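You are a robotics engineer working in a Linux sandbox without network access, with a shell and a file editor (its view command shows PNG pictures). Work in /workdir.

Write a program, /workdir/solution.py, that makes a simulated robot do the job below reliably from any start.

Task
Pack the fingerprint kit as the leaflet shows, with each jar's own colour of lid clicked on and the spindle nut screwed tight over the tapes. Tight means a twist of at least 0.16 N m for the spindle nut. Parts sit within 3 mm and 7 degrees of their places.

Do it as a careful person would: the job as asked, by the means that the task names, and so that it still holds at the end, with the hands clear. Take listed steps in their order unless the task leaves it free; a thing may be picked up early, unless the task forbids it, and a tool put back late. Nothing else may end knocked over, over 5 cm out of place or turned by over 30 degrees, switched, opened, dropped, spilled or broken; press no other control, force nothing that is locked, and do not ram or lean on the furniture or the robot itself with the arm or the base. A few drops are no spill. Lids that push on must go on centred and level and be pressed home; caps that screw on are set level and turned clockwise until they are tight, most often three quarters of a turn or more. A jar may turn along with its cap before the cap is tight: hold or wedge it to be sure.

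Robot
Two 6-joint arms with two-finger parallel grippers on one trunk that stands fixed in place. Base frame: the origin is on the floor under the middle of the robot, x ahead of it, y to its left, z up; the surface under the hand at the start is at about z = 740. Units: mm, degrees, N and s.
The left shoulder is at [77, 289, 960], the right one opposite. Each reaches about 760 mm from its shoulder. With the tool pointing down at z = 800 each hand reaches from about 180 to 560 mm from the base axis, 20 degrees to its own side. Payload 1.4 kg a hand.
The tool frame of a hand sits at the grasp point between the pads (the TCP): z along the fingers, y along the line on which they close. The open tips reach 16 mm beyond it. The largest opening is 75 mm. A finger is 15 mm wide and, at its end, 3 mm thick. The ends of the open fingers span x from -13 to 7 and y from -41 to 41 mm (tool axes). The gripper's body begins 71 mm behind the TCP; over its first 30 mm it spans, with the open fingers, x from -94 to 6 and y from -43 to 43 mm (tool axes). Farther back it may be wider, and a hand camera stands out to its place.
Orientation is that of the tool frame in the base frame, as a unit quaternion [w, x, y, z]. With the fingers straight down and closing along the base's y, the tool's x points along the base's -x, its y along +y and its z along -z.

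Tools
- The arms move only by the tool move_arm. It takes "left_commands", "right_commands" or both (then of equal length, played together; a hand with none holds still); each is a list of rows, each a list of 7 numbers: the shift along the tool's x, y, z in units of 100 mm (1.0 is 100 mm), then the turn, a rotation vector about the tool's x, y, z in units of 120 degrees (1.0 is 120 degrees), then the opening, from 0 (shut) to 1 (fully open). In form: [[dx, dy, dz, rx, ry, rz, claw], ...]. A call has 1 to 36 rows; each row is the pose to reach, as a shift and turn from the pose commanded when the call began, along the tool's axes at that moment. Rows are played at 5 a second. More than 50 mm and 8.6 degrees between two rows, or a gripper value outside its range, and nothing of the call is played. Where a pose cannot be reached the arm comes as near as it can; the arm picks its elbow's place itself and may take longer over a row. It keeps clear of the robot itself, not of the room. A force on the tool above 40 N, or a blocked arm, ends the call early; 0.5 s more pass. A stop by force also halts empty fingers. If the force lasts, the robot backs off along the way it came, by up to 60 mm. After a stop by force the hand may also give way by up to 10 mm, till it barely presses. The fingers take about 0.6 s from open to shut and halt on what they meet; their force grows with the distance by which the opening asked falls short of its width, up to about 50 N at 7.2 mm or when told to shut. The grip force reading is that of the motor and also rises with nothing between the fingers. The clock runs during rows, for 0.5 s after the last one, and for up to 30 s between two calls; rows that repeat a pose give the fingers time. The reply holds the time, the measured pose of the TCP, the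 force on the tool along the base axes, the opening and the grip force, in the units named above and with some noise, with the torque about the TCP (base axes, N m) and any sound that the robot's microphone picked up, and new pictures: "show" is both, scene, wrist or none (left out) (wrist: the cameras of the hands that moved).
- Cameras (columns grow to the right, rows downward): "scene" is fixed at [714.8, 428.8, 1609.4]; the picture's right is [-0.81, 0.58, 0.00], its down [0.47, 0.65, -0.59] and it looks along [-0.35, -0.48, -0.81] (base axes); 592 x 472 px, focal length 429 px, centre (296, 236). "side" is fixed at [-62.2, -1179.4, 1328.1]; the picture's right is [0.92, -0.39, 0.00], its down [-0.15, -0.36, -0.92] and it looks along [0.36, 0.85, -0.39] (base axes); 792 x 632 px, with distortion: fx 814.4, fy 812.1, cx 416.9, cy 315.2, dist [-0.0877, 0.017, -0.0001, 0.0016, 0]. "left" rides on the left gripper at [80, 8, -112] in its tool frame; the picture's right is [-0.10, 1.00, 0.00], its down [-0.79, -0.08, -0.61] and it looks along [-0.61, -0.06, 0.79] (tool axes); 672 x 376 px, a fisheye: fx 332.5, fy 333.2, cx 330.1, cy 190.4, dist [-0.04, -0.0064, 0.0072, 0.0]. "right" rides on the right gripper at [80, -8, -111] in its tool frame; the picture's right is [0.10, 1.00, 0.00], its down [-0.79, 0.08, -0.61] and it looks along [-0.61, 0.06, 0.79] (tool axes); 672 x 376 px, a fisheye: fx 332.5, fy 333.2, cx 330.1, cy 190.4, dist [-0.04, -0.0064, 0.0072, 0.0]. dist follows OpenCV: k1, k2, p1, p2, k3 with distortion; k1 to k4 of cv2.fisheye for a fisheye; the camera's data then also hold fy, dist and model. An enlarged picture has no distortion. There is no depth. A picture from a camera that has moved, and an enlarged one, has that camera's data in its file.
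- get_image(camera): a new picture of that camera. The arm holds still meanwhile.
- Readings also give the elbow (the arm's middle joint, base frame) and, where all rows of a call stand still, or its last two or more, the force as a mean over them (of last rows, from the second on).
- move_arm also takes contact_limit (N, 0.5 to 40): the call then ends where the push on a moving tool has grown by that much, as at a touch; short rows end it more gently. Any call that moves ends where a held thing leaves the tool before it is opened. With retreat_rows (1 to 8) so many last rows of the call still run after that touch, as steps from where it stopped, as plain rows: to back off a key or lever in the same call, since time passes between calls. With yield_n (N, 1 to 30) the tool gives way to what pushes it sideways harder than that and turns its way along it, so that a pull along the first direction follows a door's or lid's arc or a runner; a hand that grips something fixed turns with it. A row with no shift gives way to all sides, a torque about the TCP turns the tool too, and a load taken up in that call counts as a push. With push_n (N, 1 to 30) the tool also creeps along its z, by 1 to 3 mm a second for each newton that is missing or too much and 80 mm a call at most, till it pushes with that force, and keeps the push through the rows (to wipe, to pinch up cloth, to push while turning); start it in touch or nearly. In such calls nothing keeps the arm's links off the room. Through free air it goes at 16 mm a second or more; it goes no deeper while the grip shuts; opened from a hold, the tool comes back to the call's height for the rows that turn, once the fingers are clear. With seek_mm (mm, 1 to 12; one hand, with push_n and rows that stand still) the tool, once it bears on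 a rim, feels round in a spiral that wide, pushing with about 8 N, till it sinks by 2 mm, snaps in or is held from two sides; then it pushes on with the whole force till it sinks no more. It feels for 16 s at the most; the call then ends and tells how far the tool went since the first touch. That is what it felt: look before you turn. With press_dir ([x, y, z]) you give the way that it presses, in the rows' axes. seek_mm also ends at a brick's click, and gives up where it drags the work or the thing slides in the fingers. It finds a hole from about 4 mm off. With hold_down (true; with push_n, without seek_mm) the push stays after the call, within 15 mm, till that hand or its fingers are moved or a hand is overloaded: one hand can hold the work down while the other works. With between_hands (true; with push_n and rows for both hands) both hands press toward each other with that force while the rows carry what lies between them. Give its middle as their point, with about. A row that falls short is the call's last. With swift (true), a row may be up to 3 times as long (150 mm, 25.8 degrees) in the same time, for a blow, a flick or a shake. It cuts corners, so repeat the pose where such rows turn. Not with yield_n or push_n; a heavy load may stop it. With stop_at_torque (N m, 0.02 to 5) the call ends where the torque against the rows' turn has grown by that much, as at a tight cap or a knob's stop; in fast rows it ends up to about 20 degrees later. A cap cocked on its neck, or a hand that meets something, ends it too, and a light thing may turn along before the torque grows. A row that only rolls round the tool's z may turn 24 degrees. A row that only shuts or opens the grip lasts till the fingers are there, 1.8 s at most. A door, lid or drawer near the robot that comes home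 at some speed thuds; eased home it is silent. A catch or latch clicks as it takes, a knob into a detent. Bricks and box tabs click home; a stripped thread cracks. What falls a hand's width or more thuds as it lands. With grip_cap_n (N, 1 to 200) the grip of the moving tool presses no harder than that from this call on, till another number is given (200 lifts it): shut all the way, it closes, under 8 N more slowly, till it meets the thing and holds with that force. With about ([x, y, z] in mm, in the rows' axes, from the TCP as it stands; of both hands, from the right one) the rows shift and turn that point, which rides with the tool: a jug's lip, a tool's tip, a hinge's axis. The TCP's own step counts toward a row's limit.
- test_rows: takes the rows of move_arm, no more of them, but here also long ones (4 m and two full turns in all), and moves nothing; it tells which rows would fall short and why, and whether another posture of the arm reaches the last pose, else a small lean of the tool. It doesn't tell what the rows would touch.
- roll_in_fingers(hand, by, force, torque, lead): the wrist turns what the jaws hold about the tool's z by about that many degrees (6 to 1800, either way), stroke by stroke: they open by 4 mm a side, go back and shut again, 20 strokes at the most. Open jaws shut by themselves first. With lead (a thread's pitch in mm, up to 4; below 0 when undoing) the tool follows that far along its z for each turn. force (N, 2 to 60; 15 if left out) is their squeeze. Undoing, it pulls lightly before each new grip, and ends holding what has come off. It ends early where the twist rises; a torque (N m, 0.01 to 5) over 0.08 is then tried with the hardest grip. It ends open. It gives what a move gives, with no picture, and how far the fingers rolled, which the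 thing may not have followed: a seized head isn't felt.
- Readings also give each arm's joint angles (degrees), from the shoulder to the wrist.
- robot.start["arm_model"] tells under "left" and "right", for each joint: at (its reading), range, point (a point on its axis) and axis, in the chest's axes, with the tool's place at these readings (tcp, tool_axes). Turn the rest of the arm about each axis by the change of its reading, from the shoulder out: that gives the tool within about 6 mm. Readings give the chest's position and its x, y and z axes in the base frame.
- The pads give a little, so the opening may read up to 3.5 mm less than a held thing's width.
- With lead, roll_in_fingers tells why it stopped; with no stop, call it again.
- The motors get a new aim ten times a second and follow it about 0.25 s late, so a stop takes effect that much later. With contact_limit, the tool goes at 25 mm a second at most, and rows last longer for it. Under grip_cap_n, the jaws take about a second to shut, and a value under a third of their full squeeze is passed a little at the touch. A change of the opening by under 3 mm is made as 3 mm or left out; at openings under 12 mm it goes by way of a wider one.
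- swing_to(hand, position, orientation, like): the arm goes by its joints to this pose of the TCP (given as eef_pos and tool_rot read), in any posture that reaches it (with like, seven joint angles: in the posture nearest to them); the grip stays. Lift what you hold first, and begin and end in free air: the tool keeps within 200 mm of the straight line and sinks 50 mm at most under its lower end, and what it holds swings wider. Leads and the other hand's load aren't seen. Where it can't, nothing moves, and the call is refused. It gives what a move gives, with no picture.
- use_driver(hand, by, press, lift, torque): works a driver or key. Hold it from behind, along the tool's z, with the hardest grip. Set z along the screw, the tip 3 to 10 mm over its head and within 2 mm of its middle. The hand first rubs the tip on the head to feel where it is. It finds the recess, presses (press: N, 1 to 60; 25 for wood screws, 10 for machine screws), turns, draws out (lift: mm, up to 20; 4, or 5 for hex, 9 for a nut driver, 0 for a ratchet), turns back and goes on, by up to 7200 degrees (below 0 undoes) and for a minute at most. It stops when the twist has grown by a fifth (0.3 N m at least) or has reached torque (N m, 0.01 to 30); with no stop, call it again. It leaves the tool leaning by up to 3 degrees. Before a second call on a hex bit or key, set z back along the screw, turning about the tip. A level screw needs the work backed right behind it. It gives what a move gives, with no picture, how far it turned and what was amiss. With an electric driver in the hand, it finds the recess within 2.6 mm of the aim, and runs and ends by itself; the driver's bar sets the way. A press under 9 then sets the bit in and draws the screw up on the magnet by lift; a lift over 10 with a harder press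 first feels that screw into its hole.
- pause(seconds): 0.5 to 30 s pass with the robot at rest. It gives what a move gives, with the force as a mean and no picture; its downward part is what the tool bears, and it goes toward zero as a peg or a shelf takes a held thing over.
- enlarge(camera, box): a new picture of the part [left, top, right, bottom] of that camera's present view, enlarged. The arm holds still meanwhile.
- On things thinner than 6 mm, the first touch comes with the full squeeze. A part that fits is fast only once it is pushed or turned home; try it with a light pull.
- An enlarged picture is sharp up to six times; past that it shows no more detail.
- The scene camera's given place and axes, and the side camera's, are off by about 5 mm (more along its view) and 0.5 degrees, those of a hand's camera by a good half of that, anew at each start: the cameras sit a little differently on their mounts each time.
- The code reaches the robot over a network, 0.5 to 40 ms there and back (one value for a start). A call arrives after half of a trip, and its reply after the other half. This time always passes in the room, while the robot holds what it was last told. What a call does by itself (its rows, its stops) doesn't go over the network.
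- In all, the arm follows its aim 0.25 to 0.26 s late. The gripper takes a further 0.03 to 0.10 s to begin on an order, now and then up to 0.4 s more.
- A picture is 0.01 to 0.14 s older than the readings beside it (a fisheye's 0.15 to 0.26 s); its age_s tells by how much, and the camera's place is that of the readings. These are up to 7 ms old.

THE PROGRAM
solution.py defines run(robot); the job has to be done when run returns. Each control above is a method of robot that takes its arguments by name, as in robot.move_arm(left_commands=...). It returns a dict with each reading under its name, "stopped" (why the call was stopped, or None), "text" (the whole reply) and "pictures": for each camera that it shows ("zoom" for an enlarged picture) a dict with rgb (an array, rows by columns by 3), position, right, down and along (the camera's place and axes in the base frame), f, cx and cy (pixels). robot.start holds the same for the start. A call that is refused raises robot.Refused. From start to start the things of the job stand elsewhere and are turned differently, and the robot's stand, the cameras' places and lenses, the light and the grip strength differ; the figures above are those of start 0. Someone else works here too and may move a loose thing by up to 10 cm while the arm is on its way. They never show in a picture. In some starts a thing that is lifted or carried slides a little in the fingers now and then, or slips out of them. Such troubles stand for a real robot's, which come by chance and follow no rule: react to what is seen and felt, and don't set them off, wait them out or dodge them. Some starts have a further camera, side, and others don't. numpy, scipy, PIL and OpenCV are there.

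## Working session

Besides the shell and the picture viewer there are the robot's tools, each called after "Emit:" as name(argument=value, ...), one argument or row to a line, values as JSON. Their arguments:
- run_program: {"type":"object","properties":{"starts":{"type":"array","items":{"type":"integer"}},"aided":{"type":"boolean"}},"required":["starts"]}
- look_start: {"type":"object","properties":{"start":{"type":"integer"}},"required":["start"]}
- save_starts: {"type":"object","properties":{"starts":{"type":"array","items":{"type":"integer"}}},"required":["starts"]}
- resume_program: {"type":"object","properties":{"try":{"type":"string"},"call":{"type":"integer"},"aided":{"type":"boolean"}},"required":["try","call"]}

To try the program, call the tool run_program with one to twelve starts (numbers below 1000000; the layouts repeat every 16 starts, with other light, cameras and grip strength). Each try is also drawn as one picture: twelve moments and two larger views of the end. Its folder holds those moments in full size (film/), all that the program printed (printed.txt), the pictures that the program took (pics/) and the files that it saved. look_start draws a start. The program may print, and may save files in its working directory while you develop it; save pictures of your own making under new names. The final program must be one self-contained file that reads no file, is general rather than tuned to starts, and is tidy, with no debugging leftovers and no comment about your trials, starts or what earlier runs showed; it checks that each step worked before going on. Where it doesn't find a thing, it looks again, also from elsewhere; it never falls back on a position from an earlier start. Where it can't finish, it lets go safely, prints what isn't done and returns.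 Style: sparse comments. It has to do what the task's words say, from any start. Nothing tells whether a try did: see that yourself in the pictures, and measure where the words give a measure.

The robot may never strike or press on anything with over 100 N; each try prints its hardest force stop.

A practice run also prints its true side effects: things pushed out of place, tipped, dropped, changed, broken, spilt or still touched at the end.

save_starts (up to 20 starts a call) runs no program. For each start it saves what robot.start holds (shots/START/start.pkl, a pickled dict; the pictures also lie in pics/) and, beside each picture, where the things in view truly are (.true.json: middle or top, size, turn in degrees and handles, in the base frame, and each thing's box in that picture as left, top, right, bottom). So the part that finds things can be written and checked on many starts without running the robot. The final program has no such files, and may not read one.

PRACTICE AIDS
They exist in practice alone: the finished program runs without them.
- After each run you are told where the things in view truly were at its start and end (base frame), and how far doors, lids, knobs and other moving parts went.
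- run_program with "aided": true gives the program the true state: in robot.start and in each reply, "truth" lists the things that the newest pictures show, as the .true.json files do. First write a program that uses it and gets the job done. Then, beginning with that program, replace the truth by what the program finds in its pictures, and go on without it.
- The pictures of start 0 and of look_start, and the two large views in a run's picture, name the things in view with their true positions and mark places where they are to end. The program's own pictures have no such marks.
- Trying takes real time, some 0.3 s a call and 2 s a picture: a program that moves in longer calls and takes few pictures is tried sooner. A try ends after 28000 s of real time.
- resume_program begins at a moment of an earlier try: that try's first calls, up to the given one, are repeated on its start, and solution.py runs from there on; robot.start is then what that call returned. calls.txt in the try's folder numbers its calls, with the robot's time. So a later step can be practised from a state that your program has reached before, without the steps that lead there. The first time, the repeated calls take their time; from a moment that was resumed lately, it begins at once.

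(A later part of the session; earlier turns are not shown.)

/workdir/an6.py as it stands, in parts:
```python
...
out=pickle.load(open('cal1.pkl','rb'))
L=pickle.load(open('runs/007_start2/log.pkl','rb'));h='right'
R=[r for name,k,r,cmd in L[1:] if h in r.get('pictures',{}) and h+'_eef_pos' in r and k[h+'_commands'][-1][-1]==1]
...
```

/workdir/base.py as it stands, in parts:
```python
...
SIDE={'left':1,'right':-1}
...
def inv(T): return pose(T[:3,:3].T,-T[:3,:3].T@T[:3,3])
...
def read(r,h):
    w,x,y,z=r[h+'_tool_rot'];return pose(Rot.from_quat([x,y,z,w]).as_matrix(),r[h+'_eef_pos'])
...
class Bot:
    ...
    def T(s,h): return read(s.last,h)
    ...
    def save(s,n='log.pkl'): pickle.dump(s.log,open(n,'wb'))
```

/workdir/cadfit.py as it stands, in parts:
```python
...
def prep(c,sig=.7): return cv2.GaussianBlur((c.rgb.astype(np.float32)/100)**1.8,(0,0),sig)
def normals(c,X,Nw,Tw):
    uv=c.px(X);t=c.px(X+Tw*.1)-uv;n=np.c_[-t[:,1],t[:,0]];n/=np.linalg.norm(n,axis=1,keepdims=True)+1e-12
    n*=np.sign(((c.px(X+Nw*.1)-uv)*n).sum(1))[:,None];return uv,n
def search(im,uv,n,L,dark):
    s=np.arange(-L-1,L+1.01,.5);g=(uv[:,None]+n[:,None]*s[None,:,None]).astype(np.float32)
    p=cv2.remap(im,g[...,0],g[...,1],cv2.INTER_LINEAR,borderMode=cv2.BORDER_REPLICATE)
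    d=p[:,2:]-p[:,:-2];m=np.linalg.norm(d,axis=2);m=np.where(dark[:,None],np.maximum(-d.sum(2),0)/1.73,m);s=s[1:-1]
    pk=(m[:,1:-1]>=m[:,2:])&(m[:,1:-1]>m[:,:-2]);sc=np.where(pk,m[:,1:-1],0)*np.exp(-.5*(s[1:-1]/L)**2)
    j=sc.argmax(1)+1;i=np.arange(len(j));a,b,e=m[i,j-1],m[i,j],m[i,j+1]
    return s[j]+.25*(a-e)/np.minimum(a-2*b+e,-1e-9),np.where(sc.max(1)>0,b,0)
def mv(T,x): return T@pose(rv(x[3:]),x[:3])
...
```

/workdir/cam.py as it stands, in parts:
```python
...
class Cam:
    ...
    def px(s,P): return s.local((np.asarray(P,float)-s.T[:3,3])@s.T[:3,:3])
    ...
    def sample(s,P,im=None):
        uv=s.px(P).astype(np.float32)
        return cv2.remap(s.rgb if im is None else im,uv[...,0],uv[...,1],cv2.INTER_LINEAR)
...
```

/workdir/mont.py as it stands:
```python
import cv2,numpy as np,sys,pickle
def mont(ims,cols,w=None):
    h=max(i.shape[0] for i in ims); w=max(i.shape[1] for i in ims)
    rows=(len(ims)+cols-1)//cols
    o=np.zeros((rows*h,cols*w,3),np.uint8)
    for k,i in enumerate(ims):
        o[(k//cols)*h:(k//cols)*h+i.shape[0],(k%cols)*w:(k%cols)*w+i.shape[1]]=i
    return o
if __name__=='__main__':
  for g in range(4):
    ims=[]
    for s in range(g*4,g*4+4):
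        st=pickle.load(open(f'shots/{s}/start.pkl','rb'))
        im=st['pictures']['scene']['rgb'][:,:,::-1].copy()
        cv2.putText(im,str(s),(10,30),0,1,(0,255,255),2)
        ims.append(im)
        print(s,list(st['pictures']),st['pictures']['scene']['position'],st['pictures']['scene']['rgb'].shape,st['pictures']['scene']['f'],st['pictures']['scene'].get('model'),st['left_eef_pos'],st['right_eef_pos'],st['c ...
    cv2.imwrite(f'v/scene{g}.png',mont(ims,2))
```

```bash
cd /workdir
python3 - <<'E'
from cadfit import *
from mont import mont
ims=[]
for run,h in (('007_start5','left'),('007_start9','right')):
    L=pickle.load(open(f'runs/{run}/log.pkl','rb'))
    idx=[i for i,l in enumerate(L) if l[0]=='enlarge' and l[1]['camera']==h]
    for i in (idx[0],idx[2],idx[4]):
        c=Cam(L[i][2]['pictures']['zoom']);M=read(L[i-1][2],h);w=L[i-1][2][h+'_gripper_width'];print(w)
        im=(255*(c.rgb[:,:,::-1]/255.)**.6).astype(np.uint8).copy()
        for s in (1,-1):
            for p in ([0,s*w/2,0],[7,s*w/2,16],[-13,s*w/2,16]):
                cv2.circle(im,tuple(c.px((M@[*p,1])[:3]).round().astype(int)),3,(0,255,255),-1)
        ims.append(im)
cv2.imwrite('v/a.png',mont([ims[i] for i in (0,3,1,4,2,5)],2))
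E
```

```text
74.9
38.1
0.0
75.0
38.0
0.0
```

View /workdir/v/a.png

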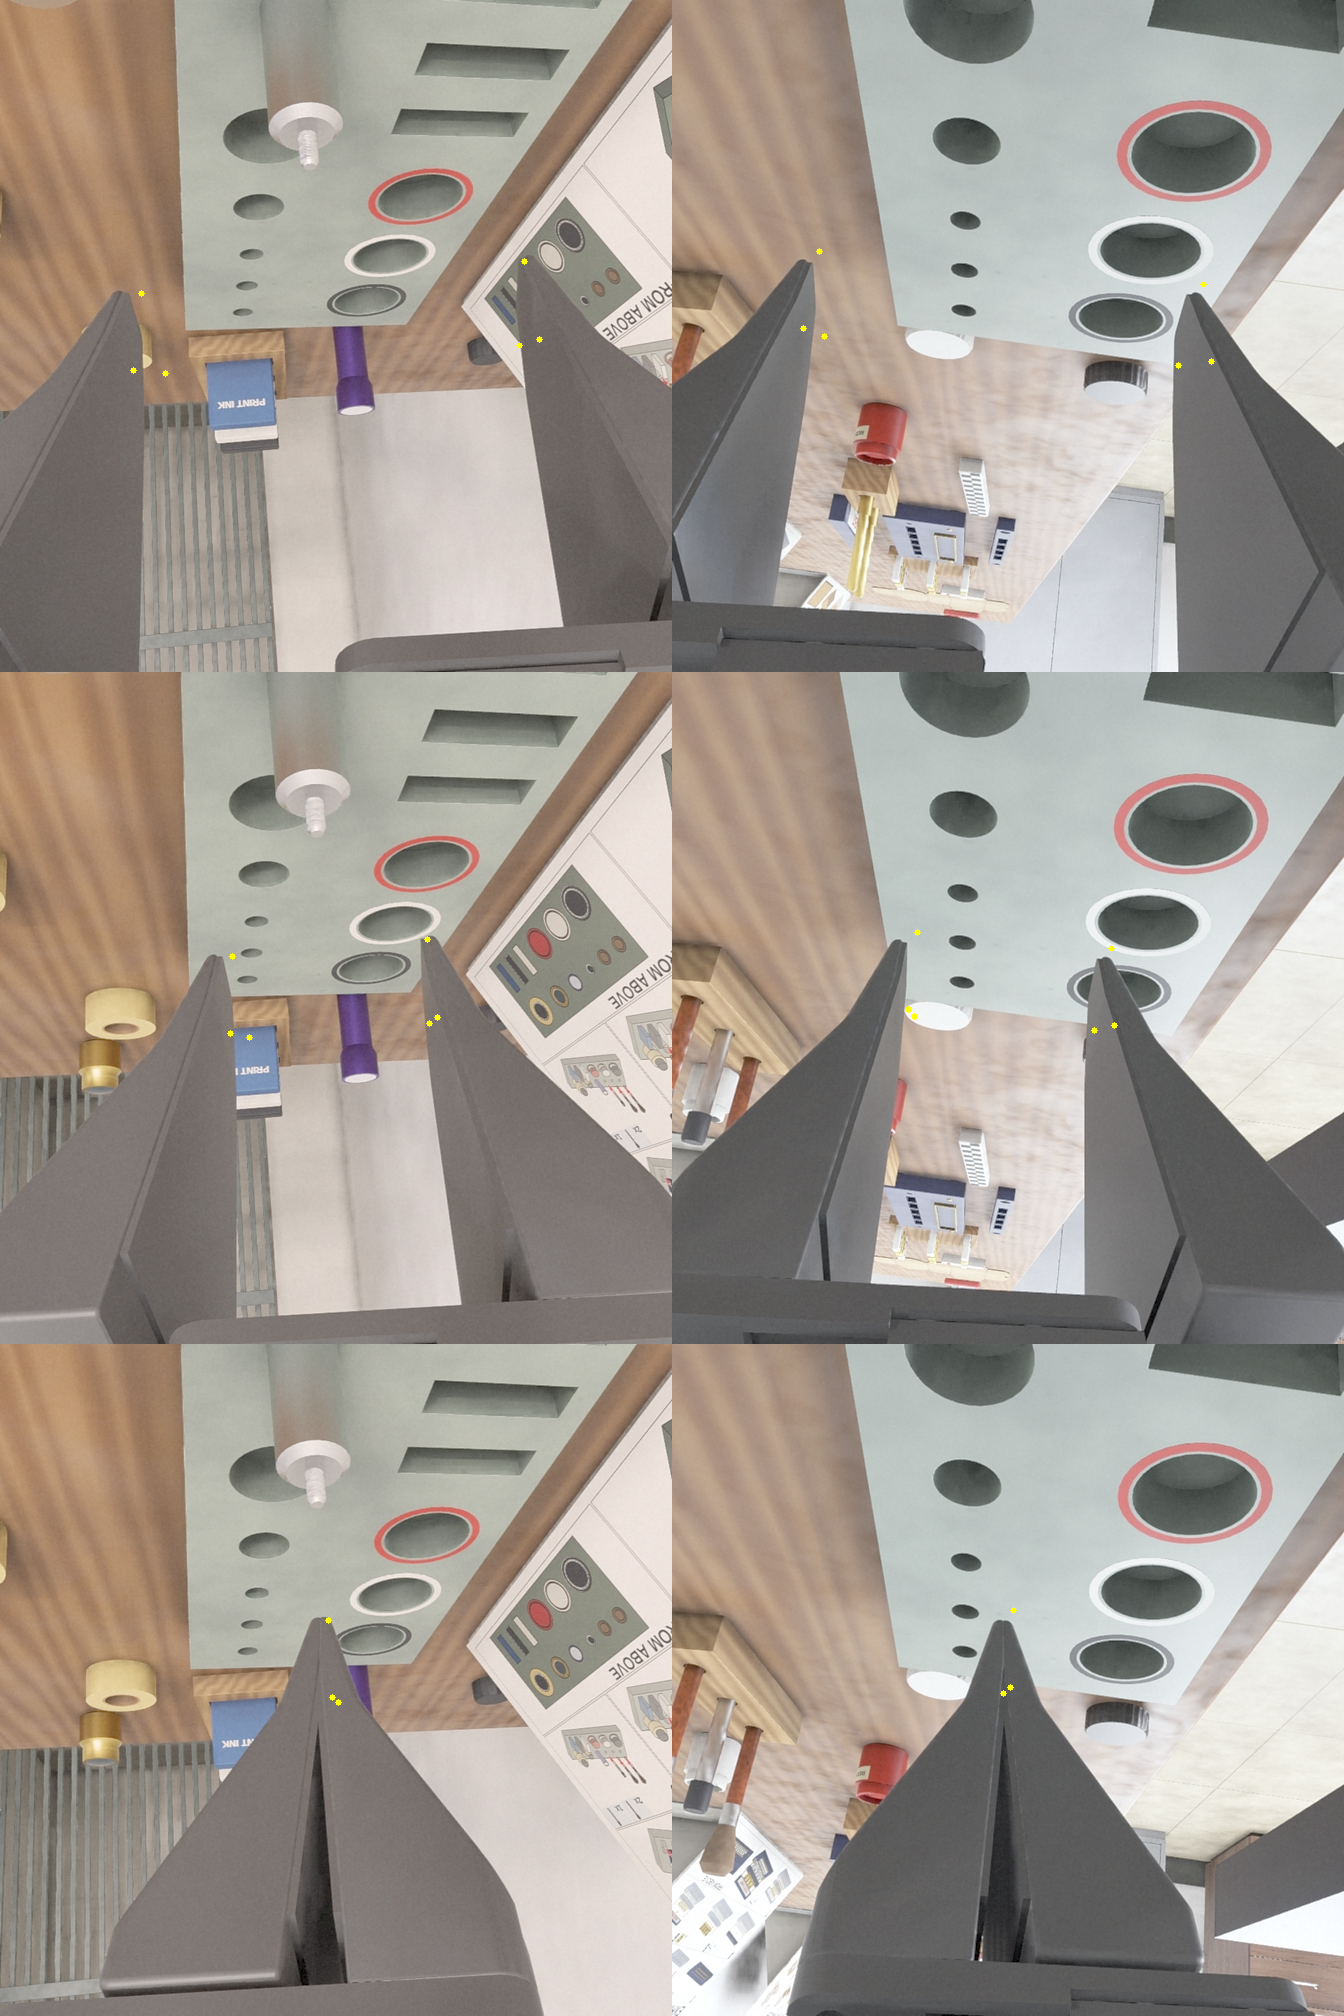

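```bash
cd /workdir; cat > fing.py <<'E'
from cadfit import *
from mont import mont
phis=np.radians(np.arange(28,60,.1));ts=np.arange(-.62,.62,.001)
def rect(c,M):
    d=np.stack(np.broadcast_arrays(-np.sin(phis)[:,None],ts[None,:],np.cos(phis)[:,None]),-1)@M[:3,:3].T
    return c.sample(c.T[:3,3]+d*100).astype(np.float32)
res={}
for run in ('007_start5','007_start9','007_start2'):
  L=pickle.load(open(f'runs/{run}/log.pkl','rb'))
  for h in SIDE:
    idx=[i for i,l in enumerate(L) if l[0]=='enlarge' and l[1]['camera']==h]
    ims=[];ws=[]
    for i in idx:
        c=Cam(L[i-1][2]['pictures'][h]);M=read(L[i-1][2],h);ws.append(L[i-1][2][h+'_gripper_width']);ims.append(rect(c,M));o=(inv(M)@c.T)[:3,3]
    res[run,h]=(ims,ws,o)
pickle.dump(res,open('fing.pkl','wb'))
ims,ws,o=res['007_start5','left'];print(ws,o)
out=[]
for im in (ims[0],ims[2],ims[4]):
    im=(255*(im[:,:,::-1]/255.)**.6).astype(np.uint8).copy()
    for k in range(0,320,20): cv2.line(im,(0,k),(12,k),(0,255,255));cv2.putText(im,str(28+k//10),(14,k+4),0,.4,(0,255,255))
    out.append(im)
cv2.imwrite('v/a.png',mont(out,1))
E
python3 fing.py
```

```text
[74.9, 56.0, 38.1, 18.9, 0.0] [  81.13    8.23 -111.69]
```

View /workdir/v/a.png

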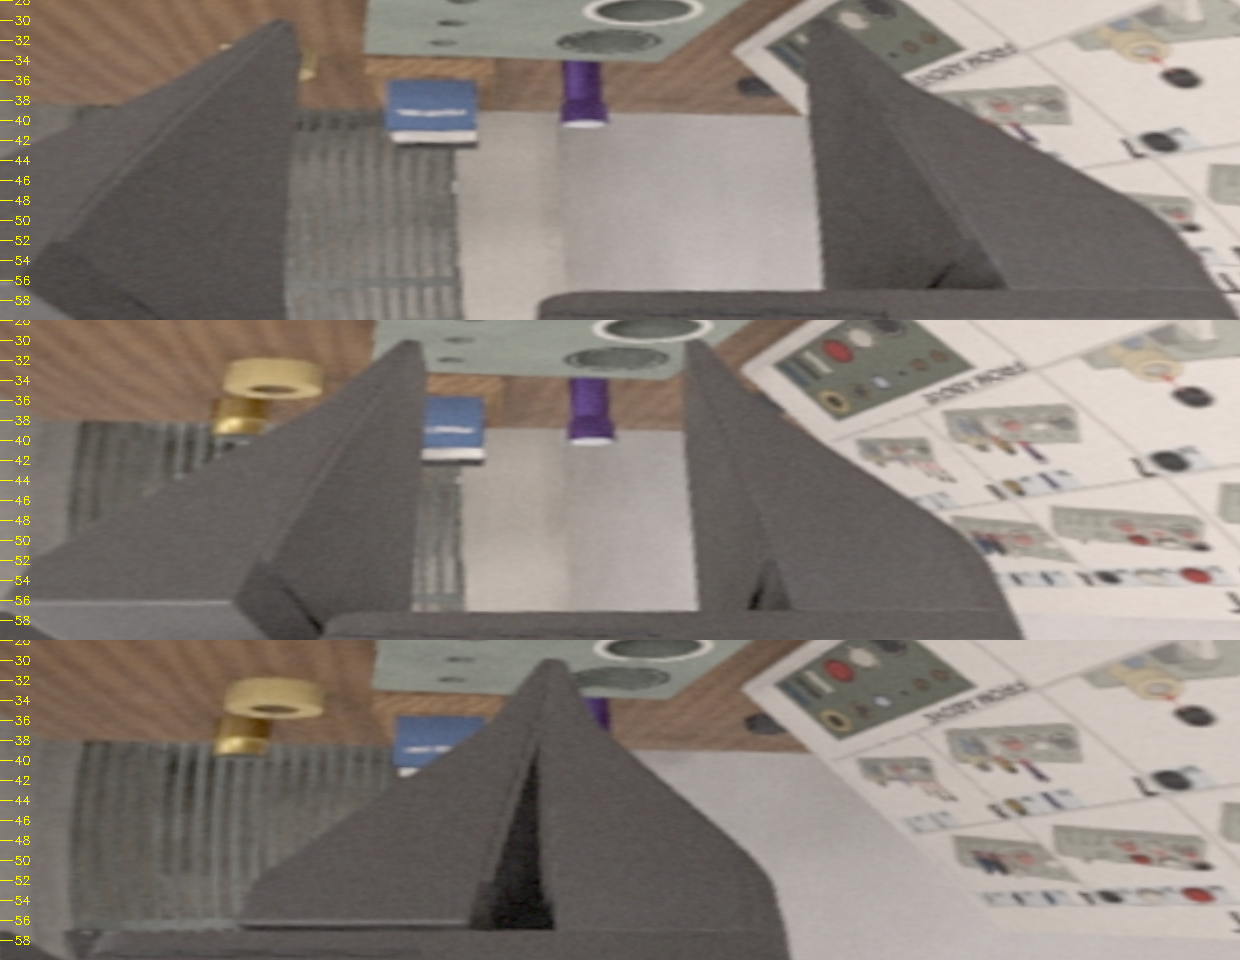

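```bash
cd /workdir; cat > fing2.py <<'E'
from cadfit import *
from scipy.ndimage import gaussian_filter,map_coordinates
phis=np.arange(28,60,.1);ts=np.arange(-.62,.62,.001)
res=pickle.load(open('fing.pkl','rb'))
A={}
for key,(ims,ws,o) in res.items():
    G=[np.linalg.norm(gaussian_filter((im/100)**1.8,(2,2,0),order=(0,1,0)),axis=2) for im in ims];G=[g/(g+.006) for g in G]
    for kind in('outer','inner'):
      for ph in (31,32,34,36,38,41,44,47,50,53,56):
        r=int(round((ph-28)*10));pts=[]
        for s in (1,-1):
            if kind=='outer':
                rho0=(o[0]-7)/np.sin(np.radians(ph));y0=np.interp(ph,[30,36,52,56],[2.5,6,25,27]);use=[1,2,3,4] if ph>42 else range(5);dr=12
            else:
                rho0=np.interp(ph,[30,35,56],[148,158,170]);y0=np.interp(ph,[30,38,56],[0,0,3]);use=[0,1,2];dr=20
            rho,y=np.meshgrid(rho0+np.arange(-dr,dr,.1),y0+np.arange(-4,4,.05));sc=0
            for i in use:
                t=(s*(y+ws[i]/2)-o[1])/rho;sc=sc+map_coordinates(G[i][r],[((t+.62)*1000).ravel()],order=1).reshape(t.shape)
            j=np.unravel_index(sc.argmax(),sc.shape);p=np.radians(ph)
            A.setdefault((kind,ph,s),[]).append([o[0]-rho[j]*np.sin(p),y[j],o[2]+rho[j]*np.cos(p)])
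for kind in('outer','inner'):
  for ph in (31,32,34,36,38,41,44,47,50,53,56):
    print(kind,ph,np.median(A[kind,ph,1],0),np.median(A[kind,ph,-1],0),np.std(A[kind,ph,1],0))
print(np.array(A['outer',36,1]),np.array(A['outer',36,-1]))
E
python3 fing2.py
```

```text
outer 31 [ 6.43  1.16 10.89] [ 4.73  3.41 12.13] [3.56 1.52 4.38]
outer 32 [5.33 3.19 6.4 ] [7.53 4.14 4.46] [4.34 2.49 6.29]
outer 34 [ 5.97  4.91 -2.29] [ 6.97  4.76 -3.39] [3.22 2.1  3.9 ]
outer 36 [  8.03   5.92 -12.83] [  6.97   7.75 -10.84] [2.76 1.5  2.61]
outer 38 [  7.74   8.32 -19.11] [  8.45   9.25 -20.03] [3.38 1.68 2.96]
outer 41 [  7.59  11.86 -29.76] [  8.51  13.06 -29.16] [3.87 1.55 3.89]
outer 44 [  9.95  15.22 -38.68] [ 13.46  16.8  -41.33] [2.92 1.23 2.33]
outer 47 [  9.45  19.09 -45.85] [  8.94  20.61 -45.17] [3.5  1.59 2.25]
outer 50 [  8.72  20.57 -51.62] [  7.04  23.85 -50.38] [3.87 2.52 2.39]
outer 53 [  7.08  23.5  -56.97] [  9.64  23.37 -57.64] [4.25 2.24 2.85]
outer 56 [  6.21  23.52 -62.81] [  2.85  25.5  -60.24] [4.36 0.57 2.63]
inner 31 [ 1.98 -0.5  18.53] [ 5.    1.9  13.92] [4.79 2.67 8.05]
inner 32 [-1.69 -0.6  17.28] [ 0.23  0.27 16.74] [2.33 1.51 2.94]
inner 34 [-5.02  0.65 14.51] [-6.22  0.57 16.62] [ 6.79  1.91 10.35]
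inner 36 [-10.37  -0.45  12.74] [-9.2   0.22 11.53] [2.92 1.82 2.63]
inner 38 [-11.59  -2.1    5.97] [-13.58   1.6    6.68] [5.24 1.67 5.73]
inner 41 [-19.5   -0.83   1.62] [-21.24  -0.58   6.19] [2.87 1.67 2.84]
inner 44 [-23.92  -1.43  -3.8 ] [-24.99   1.85  -4.07] [5.63 1.89 4.83]
inner 47 [-28.56   0.12 -10.41] [-32.34   1.85  -7.97] [3.27 1.68 1.87]
inner 50 [-34.14   0.67 -15.67] [-34.27   1.62 -16.44] [6.32 2.5  4.44]
inner 53 [-41.55   0.8  -20.91] [-39.69   1.65 -21.73] [11.65  2.89  9.05]
inner 56 [-45.48   1.45 -26.72] [-46.4    2.37 -26.9 ] [6.41 2.49 3.6 ]
[[ 11.7    7.15 -16.12]
 [  6.65   5.05 -12.36]
 [ 13.58   8.   -18.28]
 [  5.94   4.4  -10.82]
 [  8.65   3.95 -11.76]
 [  7.41   6.8  -13.29]] [[  9.65   9.75 -13.29]
 [  2.42   7.05  -6.54]
 [ 13.41   6.65 -18.04]
 [  5.3    8.6   -9.93]
 [  8.65   8.45 -11.76]
 [  4.53   5.55  -9.33]]
```

```bash
cd /workdir; cat > fing3.py <<'E'
from cadfit import *
from mont import mont
import scipy.sparse as sp
OUT=np.array([(6.5,2.8,13),(6.5,3.5,5),(6.5,4.8,-3),(7,6.8,-12),(7.5,8.8,-19.5),(8,12.4,-29.5),(8,17,-40),(8,21.5,-49)])
INN=np.array([(-2,0,16.5),(-9,0,13),(-13,0,7),(-20,0,2),(-30,.8,-9),(-44,1.8,-25)])
TIP=np.array([(6,.8,15),(6,2.2,15)])
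def fm(x,w):
    G=x.reshape(-1,3);P=[];Tg=[];N=[]
    for s in (1,-1):
        for k,(C,n) in enumerate(((G[:8],[0,1,0]),(G[8:14],[0,-1,0]),(G[14:],[.8,0,.6]))):
            for a,b in zip(C[:-1],C[1:]):
                for t in (.15,.5,.85):
                    P.append((a+t*(b-a)+[0,w/2,0])*[1,s,1]);Tg.append((b-a)*[1,s,1]/np.linalg.norm(b-a));N.append(np.array(n)*[1,s,1]);
    return np.array(P),np.array(N,float),np.array(Tg)
G=np.vstack([OUT,INN,TIP]).ravel()
KIND=np.tile(np.repeat([0,1,2],[21,15,3]),2)
def meas(c,im,C,G,w,L):
    c.T=C;P,N,Tg=fm(G,w);uv,n=normals(c,P,N,Tg);d,m=search(im,uv,-n,L,np.ones(len(P),bool));v=(m>.02)&(uv>4).all(1)&(uv<[c.w-4,c.h-4]).all(1)
    if w<30: v&=KIND!=1
    return v,uv-n*d[:,None],n
def fitm(views,G,x,Ls):
    for L in Ls:
        ms=[meas(c,im,mv(C,x),G,w,L*c.f[0]/332) for c,im,C,w in views];Ps=[fm(G,w)[0] for c,im,C,w in views]
        def f(x):
            o=[]
            for (c,im,C,w),(v,t,n),P in zip(views,ms,Ps): c.T=mv(C,x);o.append(((c.px(P[v])-t[v])*n[v]).sum(1)*332/c.f[0])
            return np.concatenate(o+[x/[2,2,4,.005,.005,.005]*L/8])
        r=least_squares(f,x,loss='cauchy',f_scale=L/6,x_scale=[1,1,1,.01,.01,.01]);x=r.x
    return x,ms,r.fun
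H=[]
for run in ('007_start5','007_start9','007_start2'):
  L=pickle.load(open(f'runs/{run}/log.pkl','rb'))
  for h in SIDE:
    V=[]
    for i in [i for i,l in enumerate(L) if l[0]=='enlarge' and l[1]['camera']==h]:
        r=L[i-1][2];c=Cam(r['pictures'][h]);C=inv(read(r,h))@c.T
        V.append((c,prep(c),C,r[h+'_gripper_width']));z=Cam(L[i][2]['pictures']['zoom']);V.append((z,prep(z,1),C,r[h+'_gripper_width']))
    H.append(V)
X=[np.zeros(6) for V in H]
for it,Ls in enumerate([(10,6,4,3),(3,2),(2,2),(1.5,)]):
    MS=[]
    for i,V in enumerate(H): X[i],ms,e=fitm(V,G,X[i],Ls);MS.append(ms)
    G1=np.vstack([OUT,INN,TIP]).ravel()
    def f(y):
        o=[];P0=fm(y[:48],0)[0];sg=np.repeat([1,-1],len(P0)//2)
        for i,(V,ms) in enumerate(zip(H,MS)):
            x=y[48+6*i:][:6]
            for (c,im,C,w),(v,t,n) in zip(V,ms): c.T=mv(C,x);P=P0+np.outer(sg,[0,w/2,0]);o.append(((c.px(P[v])-t[v])*n[v]).sum(1)*332/c.f[0])
            o.append(x/[2,2,4,.005,.005,.005]*.3)
        return np.concatenate(o+[(y[:48]-G1)/8])
    r=least_squares(f,np.r_[G,np.ravel(X)],loss='soft_l1',f_scale=.2,x_scale='jac',max_nfev=15);G=r.x[:48];X=list(r.x[48:].reshape(-1,6));print(np.median(np.abs(r.fun)))
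print(G.reshape(-1,3));print(np.array(X)*[1,1,1,57,57,57])
A=[]
for f in sorted(glob.glob('shots/*/start.pkl')):
    st=pickle.load(open(f,'rb'))
    for h in SIDE:
        c=Cam(st['pictures'][h]);C=inv(read(st,h))@c.T;x,ms,e=fitm([(c,prep(c),C,st[h+'_gripper_width'])],G,np.zeros(6),(10,6,4,2,2))
        if (np.abs(e)<.5).sum()>50: A.append(np.r_[mv(C,x)[:3,3]-C[:3,3],x*[1,1,1,57,57,57],mv(C,x)[:3,3]*[1,SIDE[h],1]])
A=np.array(A);print(len(A),A.mean(0),A.std(0));np.save('fingerG.npy',G)
E
time python3 fing3.py
```

```text
0.42181747609067144
0.3840558870121405
0.3786879903295263
0.35362972826977046
[[  6.53   2.51  13.26]
 [  6.86   3.58   5.91]
 [  6.73   5.24  -3.19]
 [  7.14   6.8  -13.07]
 [  7.65   8.89 -19.5 ]
 [  7.82  12.49 -28.44]
 [  8.23  19.74 -46.44]
 [  7.4   21.83 -49.19]
 [ -1.83  -0.09  15.75]
 [ -4.66  -0.26  14.75]
 [-12.34  -0.21   7.03]
 [-17.74  -0.15   0.89]
 [-26.93   0.44  -9.56]
 [-41.3    1.4  -25.65]
 [  5.75   2.19  14.98]
 [  5.7    2.54  15.17]]
[[-0.12  1.65  3.67  0.09  0.76  0.11]
 [-0.09 -2.65 -0.79  0.05  0.1  -0.12]
 [-0.29  2.41  3.92 -0.31  0.06 -0.22]
 [ 2.95  0.65 -3.37  0.15 -0.27  0.46]
 [ 2.4  -0.16  1.24  0.02 -0.09  0.15]
 [ 1.45 -0.1  -2.53  0.1  -1.03  0.02]]
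38 [   0.84   -0.47    0.26   -0.49   -0.75   -0.26   -0.39    0.12    0.     80.93    7.16 -111.13] [2.67 1.93 2.63 1.93 1.49 3.45 0.23 0.43 0.22 2.5  1.84 2.46]
real	0m22.991s
user	0m24.762s
sys	0m0.402s
```

```bash
cd /workdir && ls && cat mk.sh && cat base.py && cat cam.py
```

```text
an1.py
an2.py
an3.py
an4.py
an5.py
an6.py
base.py
cadfit.py
cal1.pkl
cam.py
exp.py
fing.pkl
fing.py
fing2.py
fing3.py
fingerG.npy
kin0.py
mk.sh
mont.py
pics
runs
shots
solution.py
start0
v
#!/bin/bash
# mk.sh lib1 lib2 ... main : concatenates into solution.py
python3 - "$@" <<'P'
import sys,re
out=''
for f in sys.argv[1:]:
    s=open(f).read()
    if '#MAIN' in s: s=s.split('#MAIN',1)[1]
    out+=s
open('solution.py','w').write(out)
P
import numpy as np, cv2, pickle, time
from scipy.spatial.transform import Rotation as Rot
np.set_printoptions(suppress=True,precision=2,linewidth=200)
SIDE={'left':1,'right':-1}
def pose(R,p):
    T=np.eye(4);T[:3,:3]=R;T[:3,3]=p;return T
def rv(v): return Rot.from_rotvec(v).as_matrix()
def logR(R): return Rot.from_matrix(R).as_rotvec()
def inv(T): return pose(T[:3,:3].T,-T[:3,:3].T@T[:3,3])
def rz(d): return rv([0,0,np.radians(d)])
def ry(d): return rv([0,np.radians(d),0])
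def rx(d): return rv([np.radians(d),0,0])
DOWN=np.diag([-1.,1,-1])
def tool(p,heading,pitch): return pose(rz(heading)@ry(-pitch)@DOWN,p)
def read(r,h):
    w,x,y,z=r[h+'_tool_rot'];return pose(Rot.from_quat([x,y,z,w]).as_matrix(),r[h+'_eef_pos'])
def joints(r,h): return np.array(r[h+'_joint angles'])[[0,1,3,4,5,6]]
PTS=np.array([[0,0,0],[20,0,0],[20,0,264],[265,0,324],[265,0,250],[265,0,250.]])
Q0=np.array([0,0,90,90,90,0.])
LO=np.array([-148,-88,2,-88,2,-118.]);HI=np.array([173,118,175,88,178,118.])
def axes(h):
    s=SIDE[h];return np.array([[0,0,-s],[0,1,0],[0,1,0],[0,1,0],[s,0,0],[0,0,s]],float)
def fk(h,q,full=False):
    R=np.eye(3);t=np.array([60,300.*SIDE[h],960]);P=[];A=[]
    for p,a,d in zip(PTS,axes(h),np.radians(q-Q0)):
        P.append(R@p+t);A.append(R@a);r=rv(a*d);t=R@(p-r@p)+t;R=R@r
    T=pose(R@DOWN,R@np.array([221,0,83.7])+t)
    return (T,np.array(P),np.array(A)) if full else T
def ik(h,T):
    s=SIDE[h];W=T[:3,3]-166.3*T[:3,2]-44*T[:3,0]-[60,300*s,960]
    az=np.arctan2(W[1],W[0]);R=rv([0,0,-az])@T[:3,:3]@DOWN
    a,b,c=Rot.from_matrix(R).as_euler('YXZ')
    u=np.hypot(W[0],W[1])-20+74*np.sin(a);v=W[2]+74*np.cos(a)
    L1,L2=264,np.hypot(245,60);d=np.hypot(u,v)
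    k=(d*d-L1*L1-L2*L2)/(2*L1*L2)
    if k>1: return None
    e=np.arccos(k);q2=np.arctan2(u,v)-np.arctan2(L2*np.sin(e),L1+L2*np.cos(e))
    q3=e+np.arctan2(60,245)
    return np.degrees([-s*az,q2,q3,a-q2-q3+np.pi,np.pi/2+s*b,s*c])
def ok(q,m=2): return q is not None and (q>LO+m).all() and (q<HI-m).all()
class Bot:
    def __init__(s,robot):
        s.r=robot;s.last=robot.start;s.cmd={h:read(robot.start,h) for h in SIDE};s.claw={h:1. for h in SIDE};s.log=[('start',{},robot.start,dict(s.cmd))]
    def call(s,name,**k):
        t=time.time();r=getattr(s.r,name)(**k)
        if 'left_eef_pos' in r or 'right_eef_pos' in r: s.last={**s.last,**r}
        s.log.append((name,k,r,dict(s.cmd)));return r
    def T(s,h): return read(s.last,h)
    def rows(s,h,Ts,step=40,ang=7,claw=None,hold=0):
        if claw is not None: s.claw[h]=claw
        C=s.cmd[h];A=C;rows=[]
        for B in Ts:
            w=logR(A[:3,:3].T@B[:3,:3]);d=B[:3,3]-A[:3,3]
            n=max(1,int(np.ceil(max(np.linalg.norm(d)/step,np.degrees(np.linalg.norm(w))/ang))))
            for i in range(1,n+1):
                X=inv(C)@pose(A[:3,:3]@rv(w*i/n),A[:3,3]+d*i/n)
                rows.append([*map(float,X[:3,3]/100),*map(float,np.degrees(logR(X[:3,:3]))/120),float(s.claw[h])])
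            A=B
        return rows+[rows[-1]]*hold
    def go(s,h,*Ts,step=40,ang=7,claw=None,hold=0,**k):
        rows=s.rows(h,Ts,step,ang,claw,hold);s.cmd[h]=Ts[-1]
        return s.call('move_arm',**{h+'_commands':rows},**k)
    def err(s,h):
        M=s.T(h);C=s.cmd[h];return np.r_[M[:3,3]-C[:3,3],np.degrees(logR(M[:3,:3]@C[:3,:3].T))]
    def save(s,n='log.pkl'): pickle.dump(s.log,open(n,'wb'))
from base import *
#MAIN
class Cam:
    def __init__(s,p,T=None):
        s.p=p;s.rgb=p['rgb'];s.h,s.w=s.rgb.shape[:2]
        R=np.array([p['right'],p['down'],p['along']],float).T
        u,_,vt=np.linalg.svd(R)
        s.T=pose(u@vt,p['position']) if T is None else T
        s.f=np.array([p['f'],p.get('fy',p['f'])]);s.c=np.array([p['cx'],p['cy']],float)-0.5*OFF
        s.model=p.get('model');s.k=np.array(p['dist'],float) if s.model else None
    def local(s,X):
        z=X[...,2:3];xy=X[...,:2]
        if s.model=='fisheye':
            r=np.maximum(np.linalg.norm(xy,axis=-1,keepdims=True),1e-9);t=np.arctan2(r,z);t2=t*t;k=s.k
            m=xy/r*t*(1+t2*(k[0]+t2*(k[1]+t2*(k[2]+t2*k[3]))))
        else:
            m=xy/np.maximum(z,1e-3)
            if s.model:
                k=s.k;x,y=m[...,0],m[...,1];r2=np.minimum(x*x+y*y,1.5);g=1+r2*(k[0]+r2*(k[1]+r2*k[4]))
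                m=np.stack([x*g+2*k[2]*x*y+k[3]*(r2+2*x*x),y*g+k[2]*(r2+2*y*y)+2*k[3]*x*y],-1)
        return m*s.f+s.c
    def px(s,P): return s.local((np.asarray(P,float)-s.T[:3,3])@s.T[:3,:3])
    def ray(s,uv):
        uv=np.asarray(uv,float);m=(uv-s.c)/s.f
        if s.model=='fisheye':
            r=np.maximum(np.linalg.norm(m,axis=-1,keepdims=True),1e-9);t=r.copy();k=s.k
            for _ in range(8):
                t2=t*t;t=r/(1+t2*(k[0]+t2*(k[1]+t2*(k[2]+t2*k[3]))))
            d=np.concatenate([m/r*np.sin(t),np.cos(t)],-1)
        else:
            d=np.concatenate([m,np.ones_like(m[...,:1])],-1)
            for _ in range(6 if s.model else 0): d[...,:2]+=(uv-s.local(d))/s.f
            d/=np.linalg.norm(d,axis=-1,keepdims=True)
        return d@s.T[:3,:3].T
    def hit(s,uv,z):
        d=s.ray(uv);o=s.T[:3,3];return o+d*((z-o[2])/d[...,2:3])
    def sample(s,P,im=None):
        uv=s.px(P).astype(np.float32)
        return cv2.remap(s.rgb if im is None else im,uv[...,0],uv[...,1],cv2.INTER_LINEAR)
OFF=1
def loadpic(f):
    import json
    p=json.load(open(f[:-4]+'.json'));p['rgb']=cv2.imread(f)[:,:,::-1].copy();return p
```

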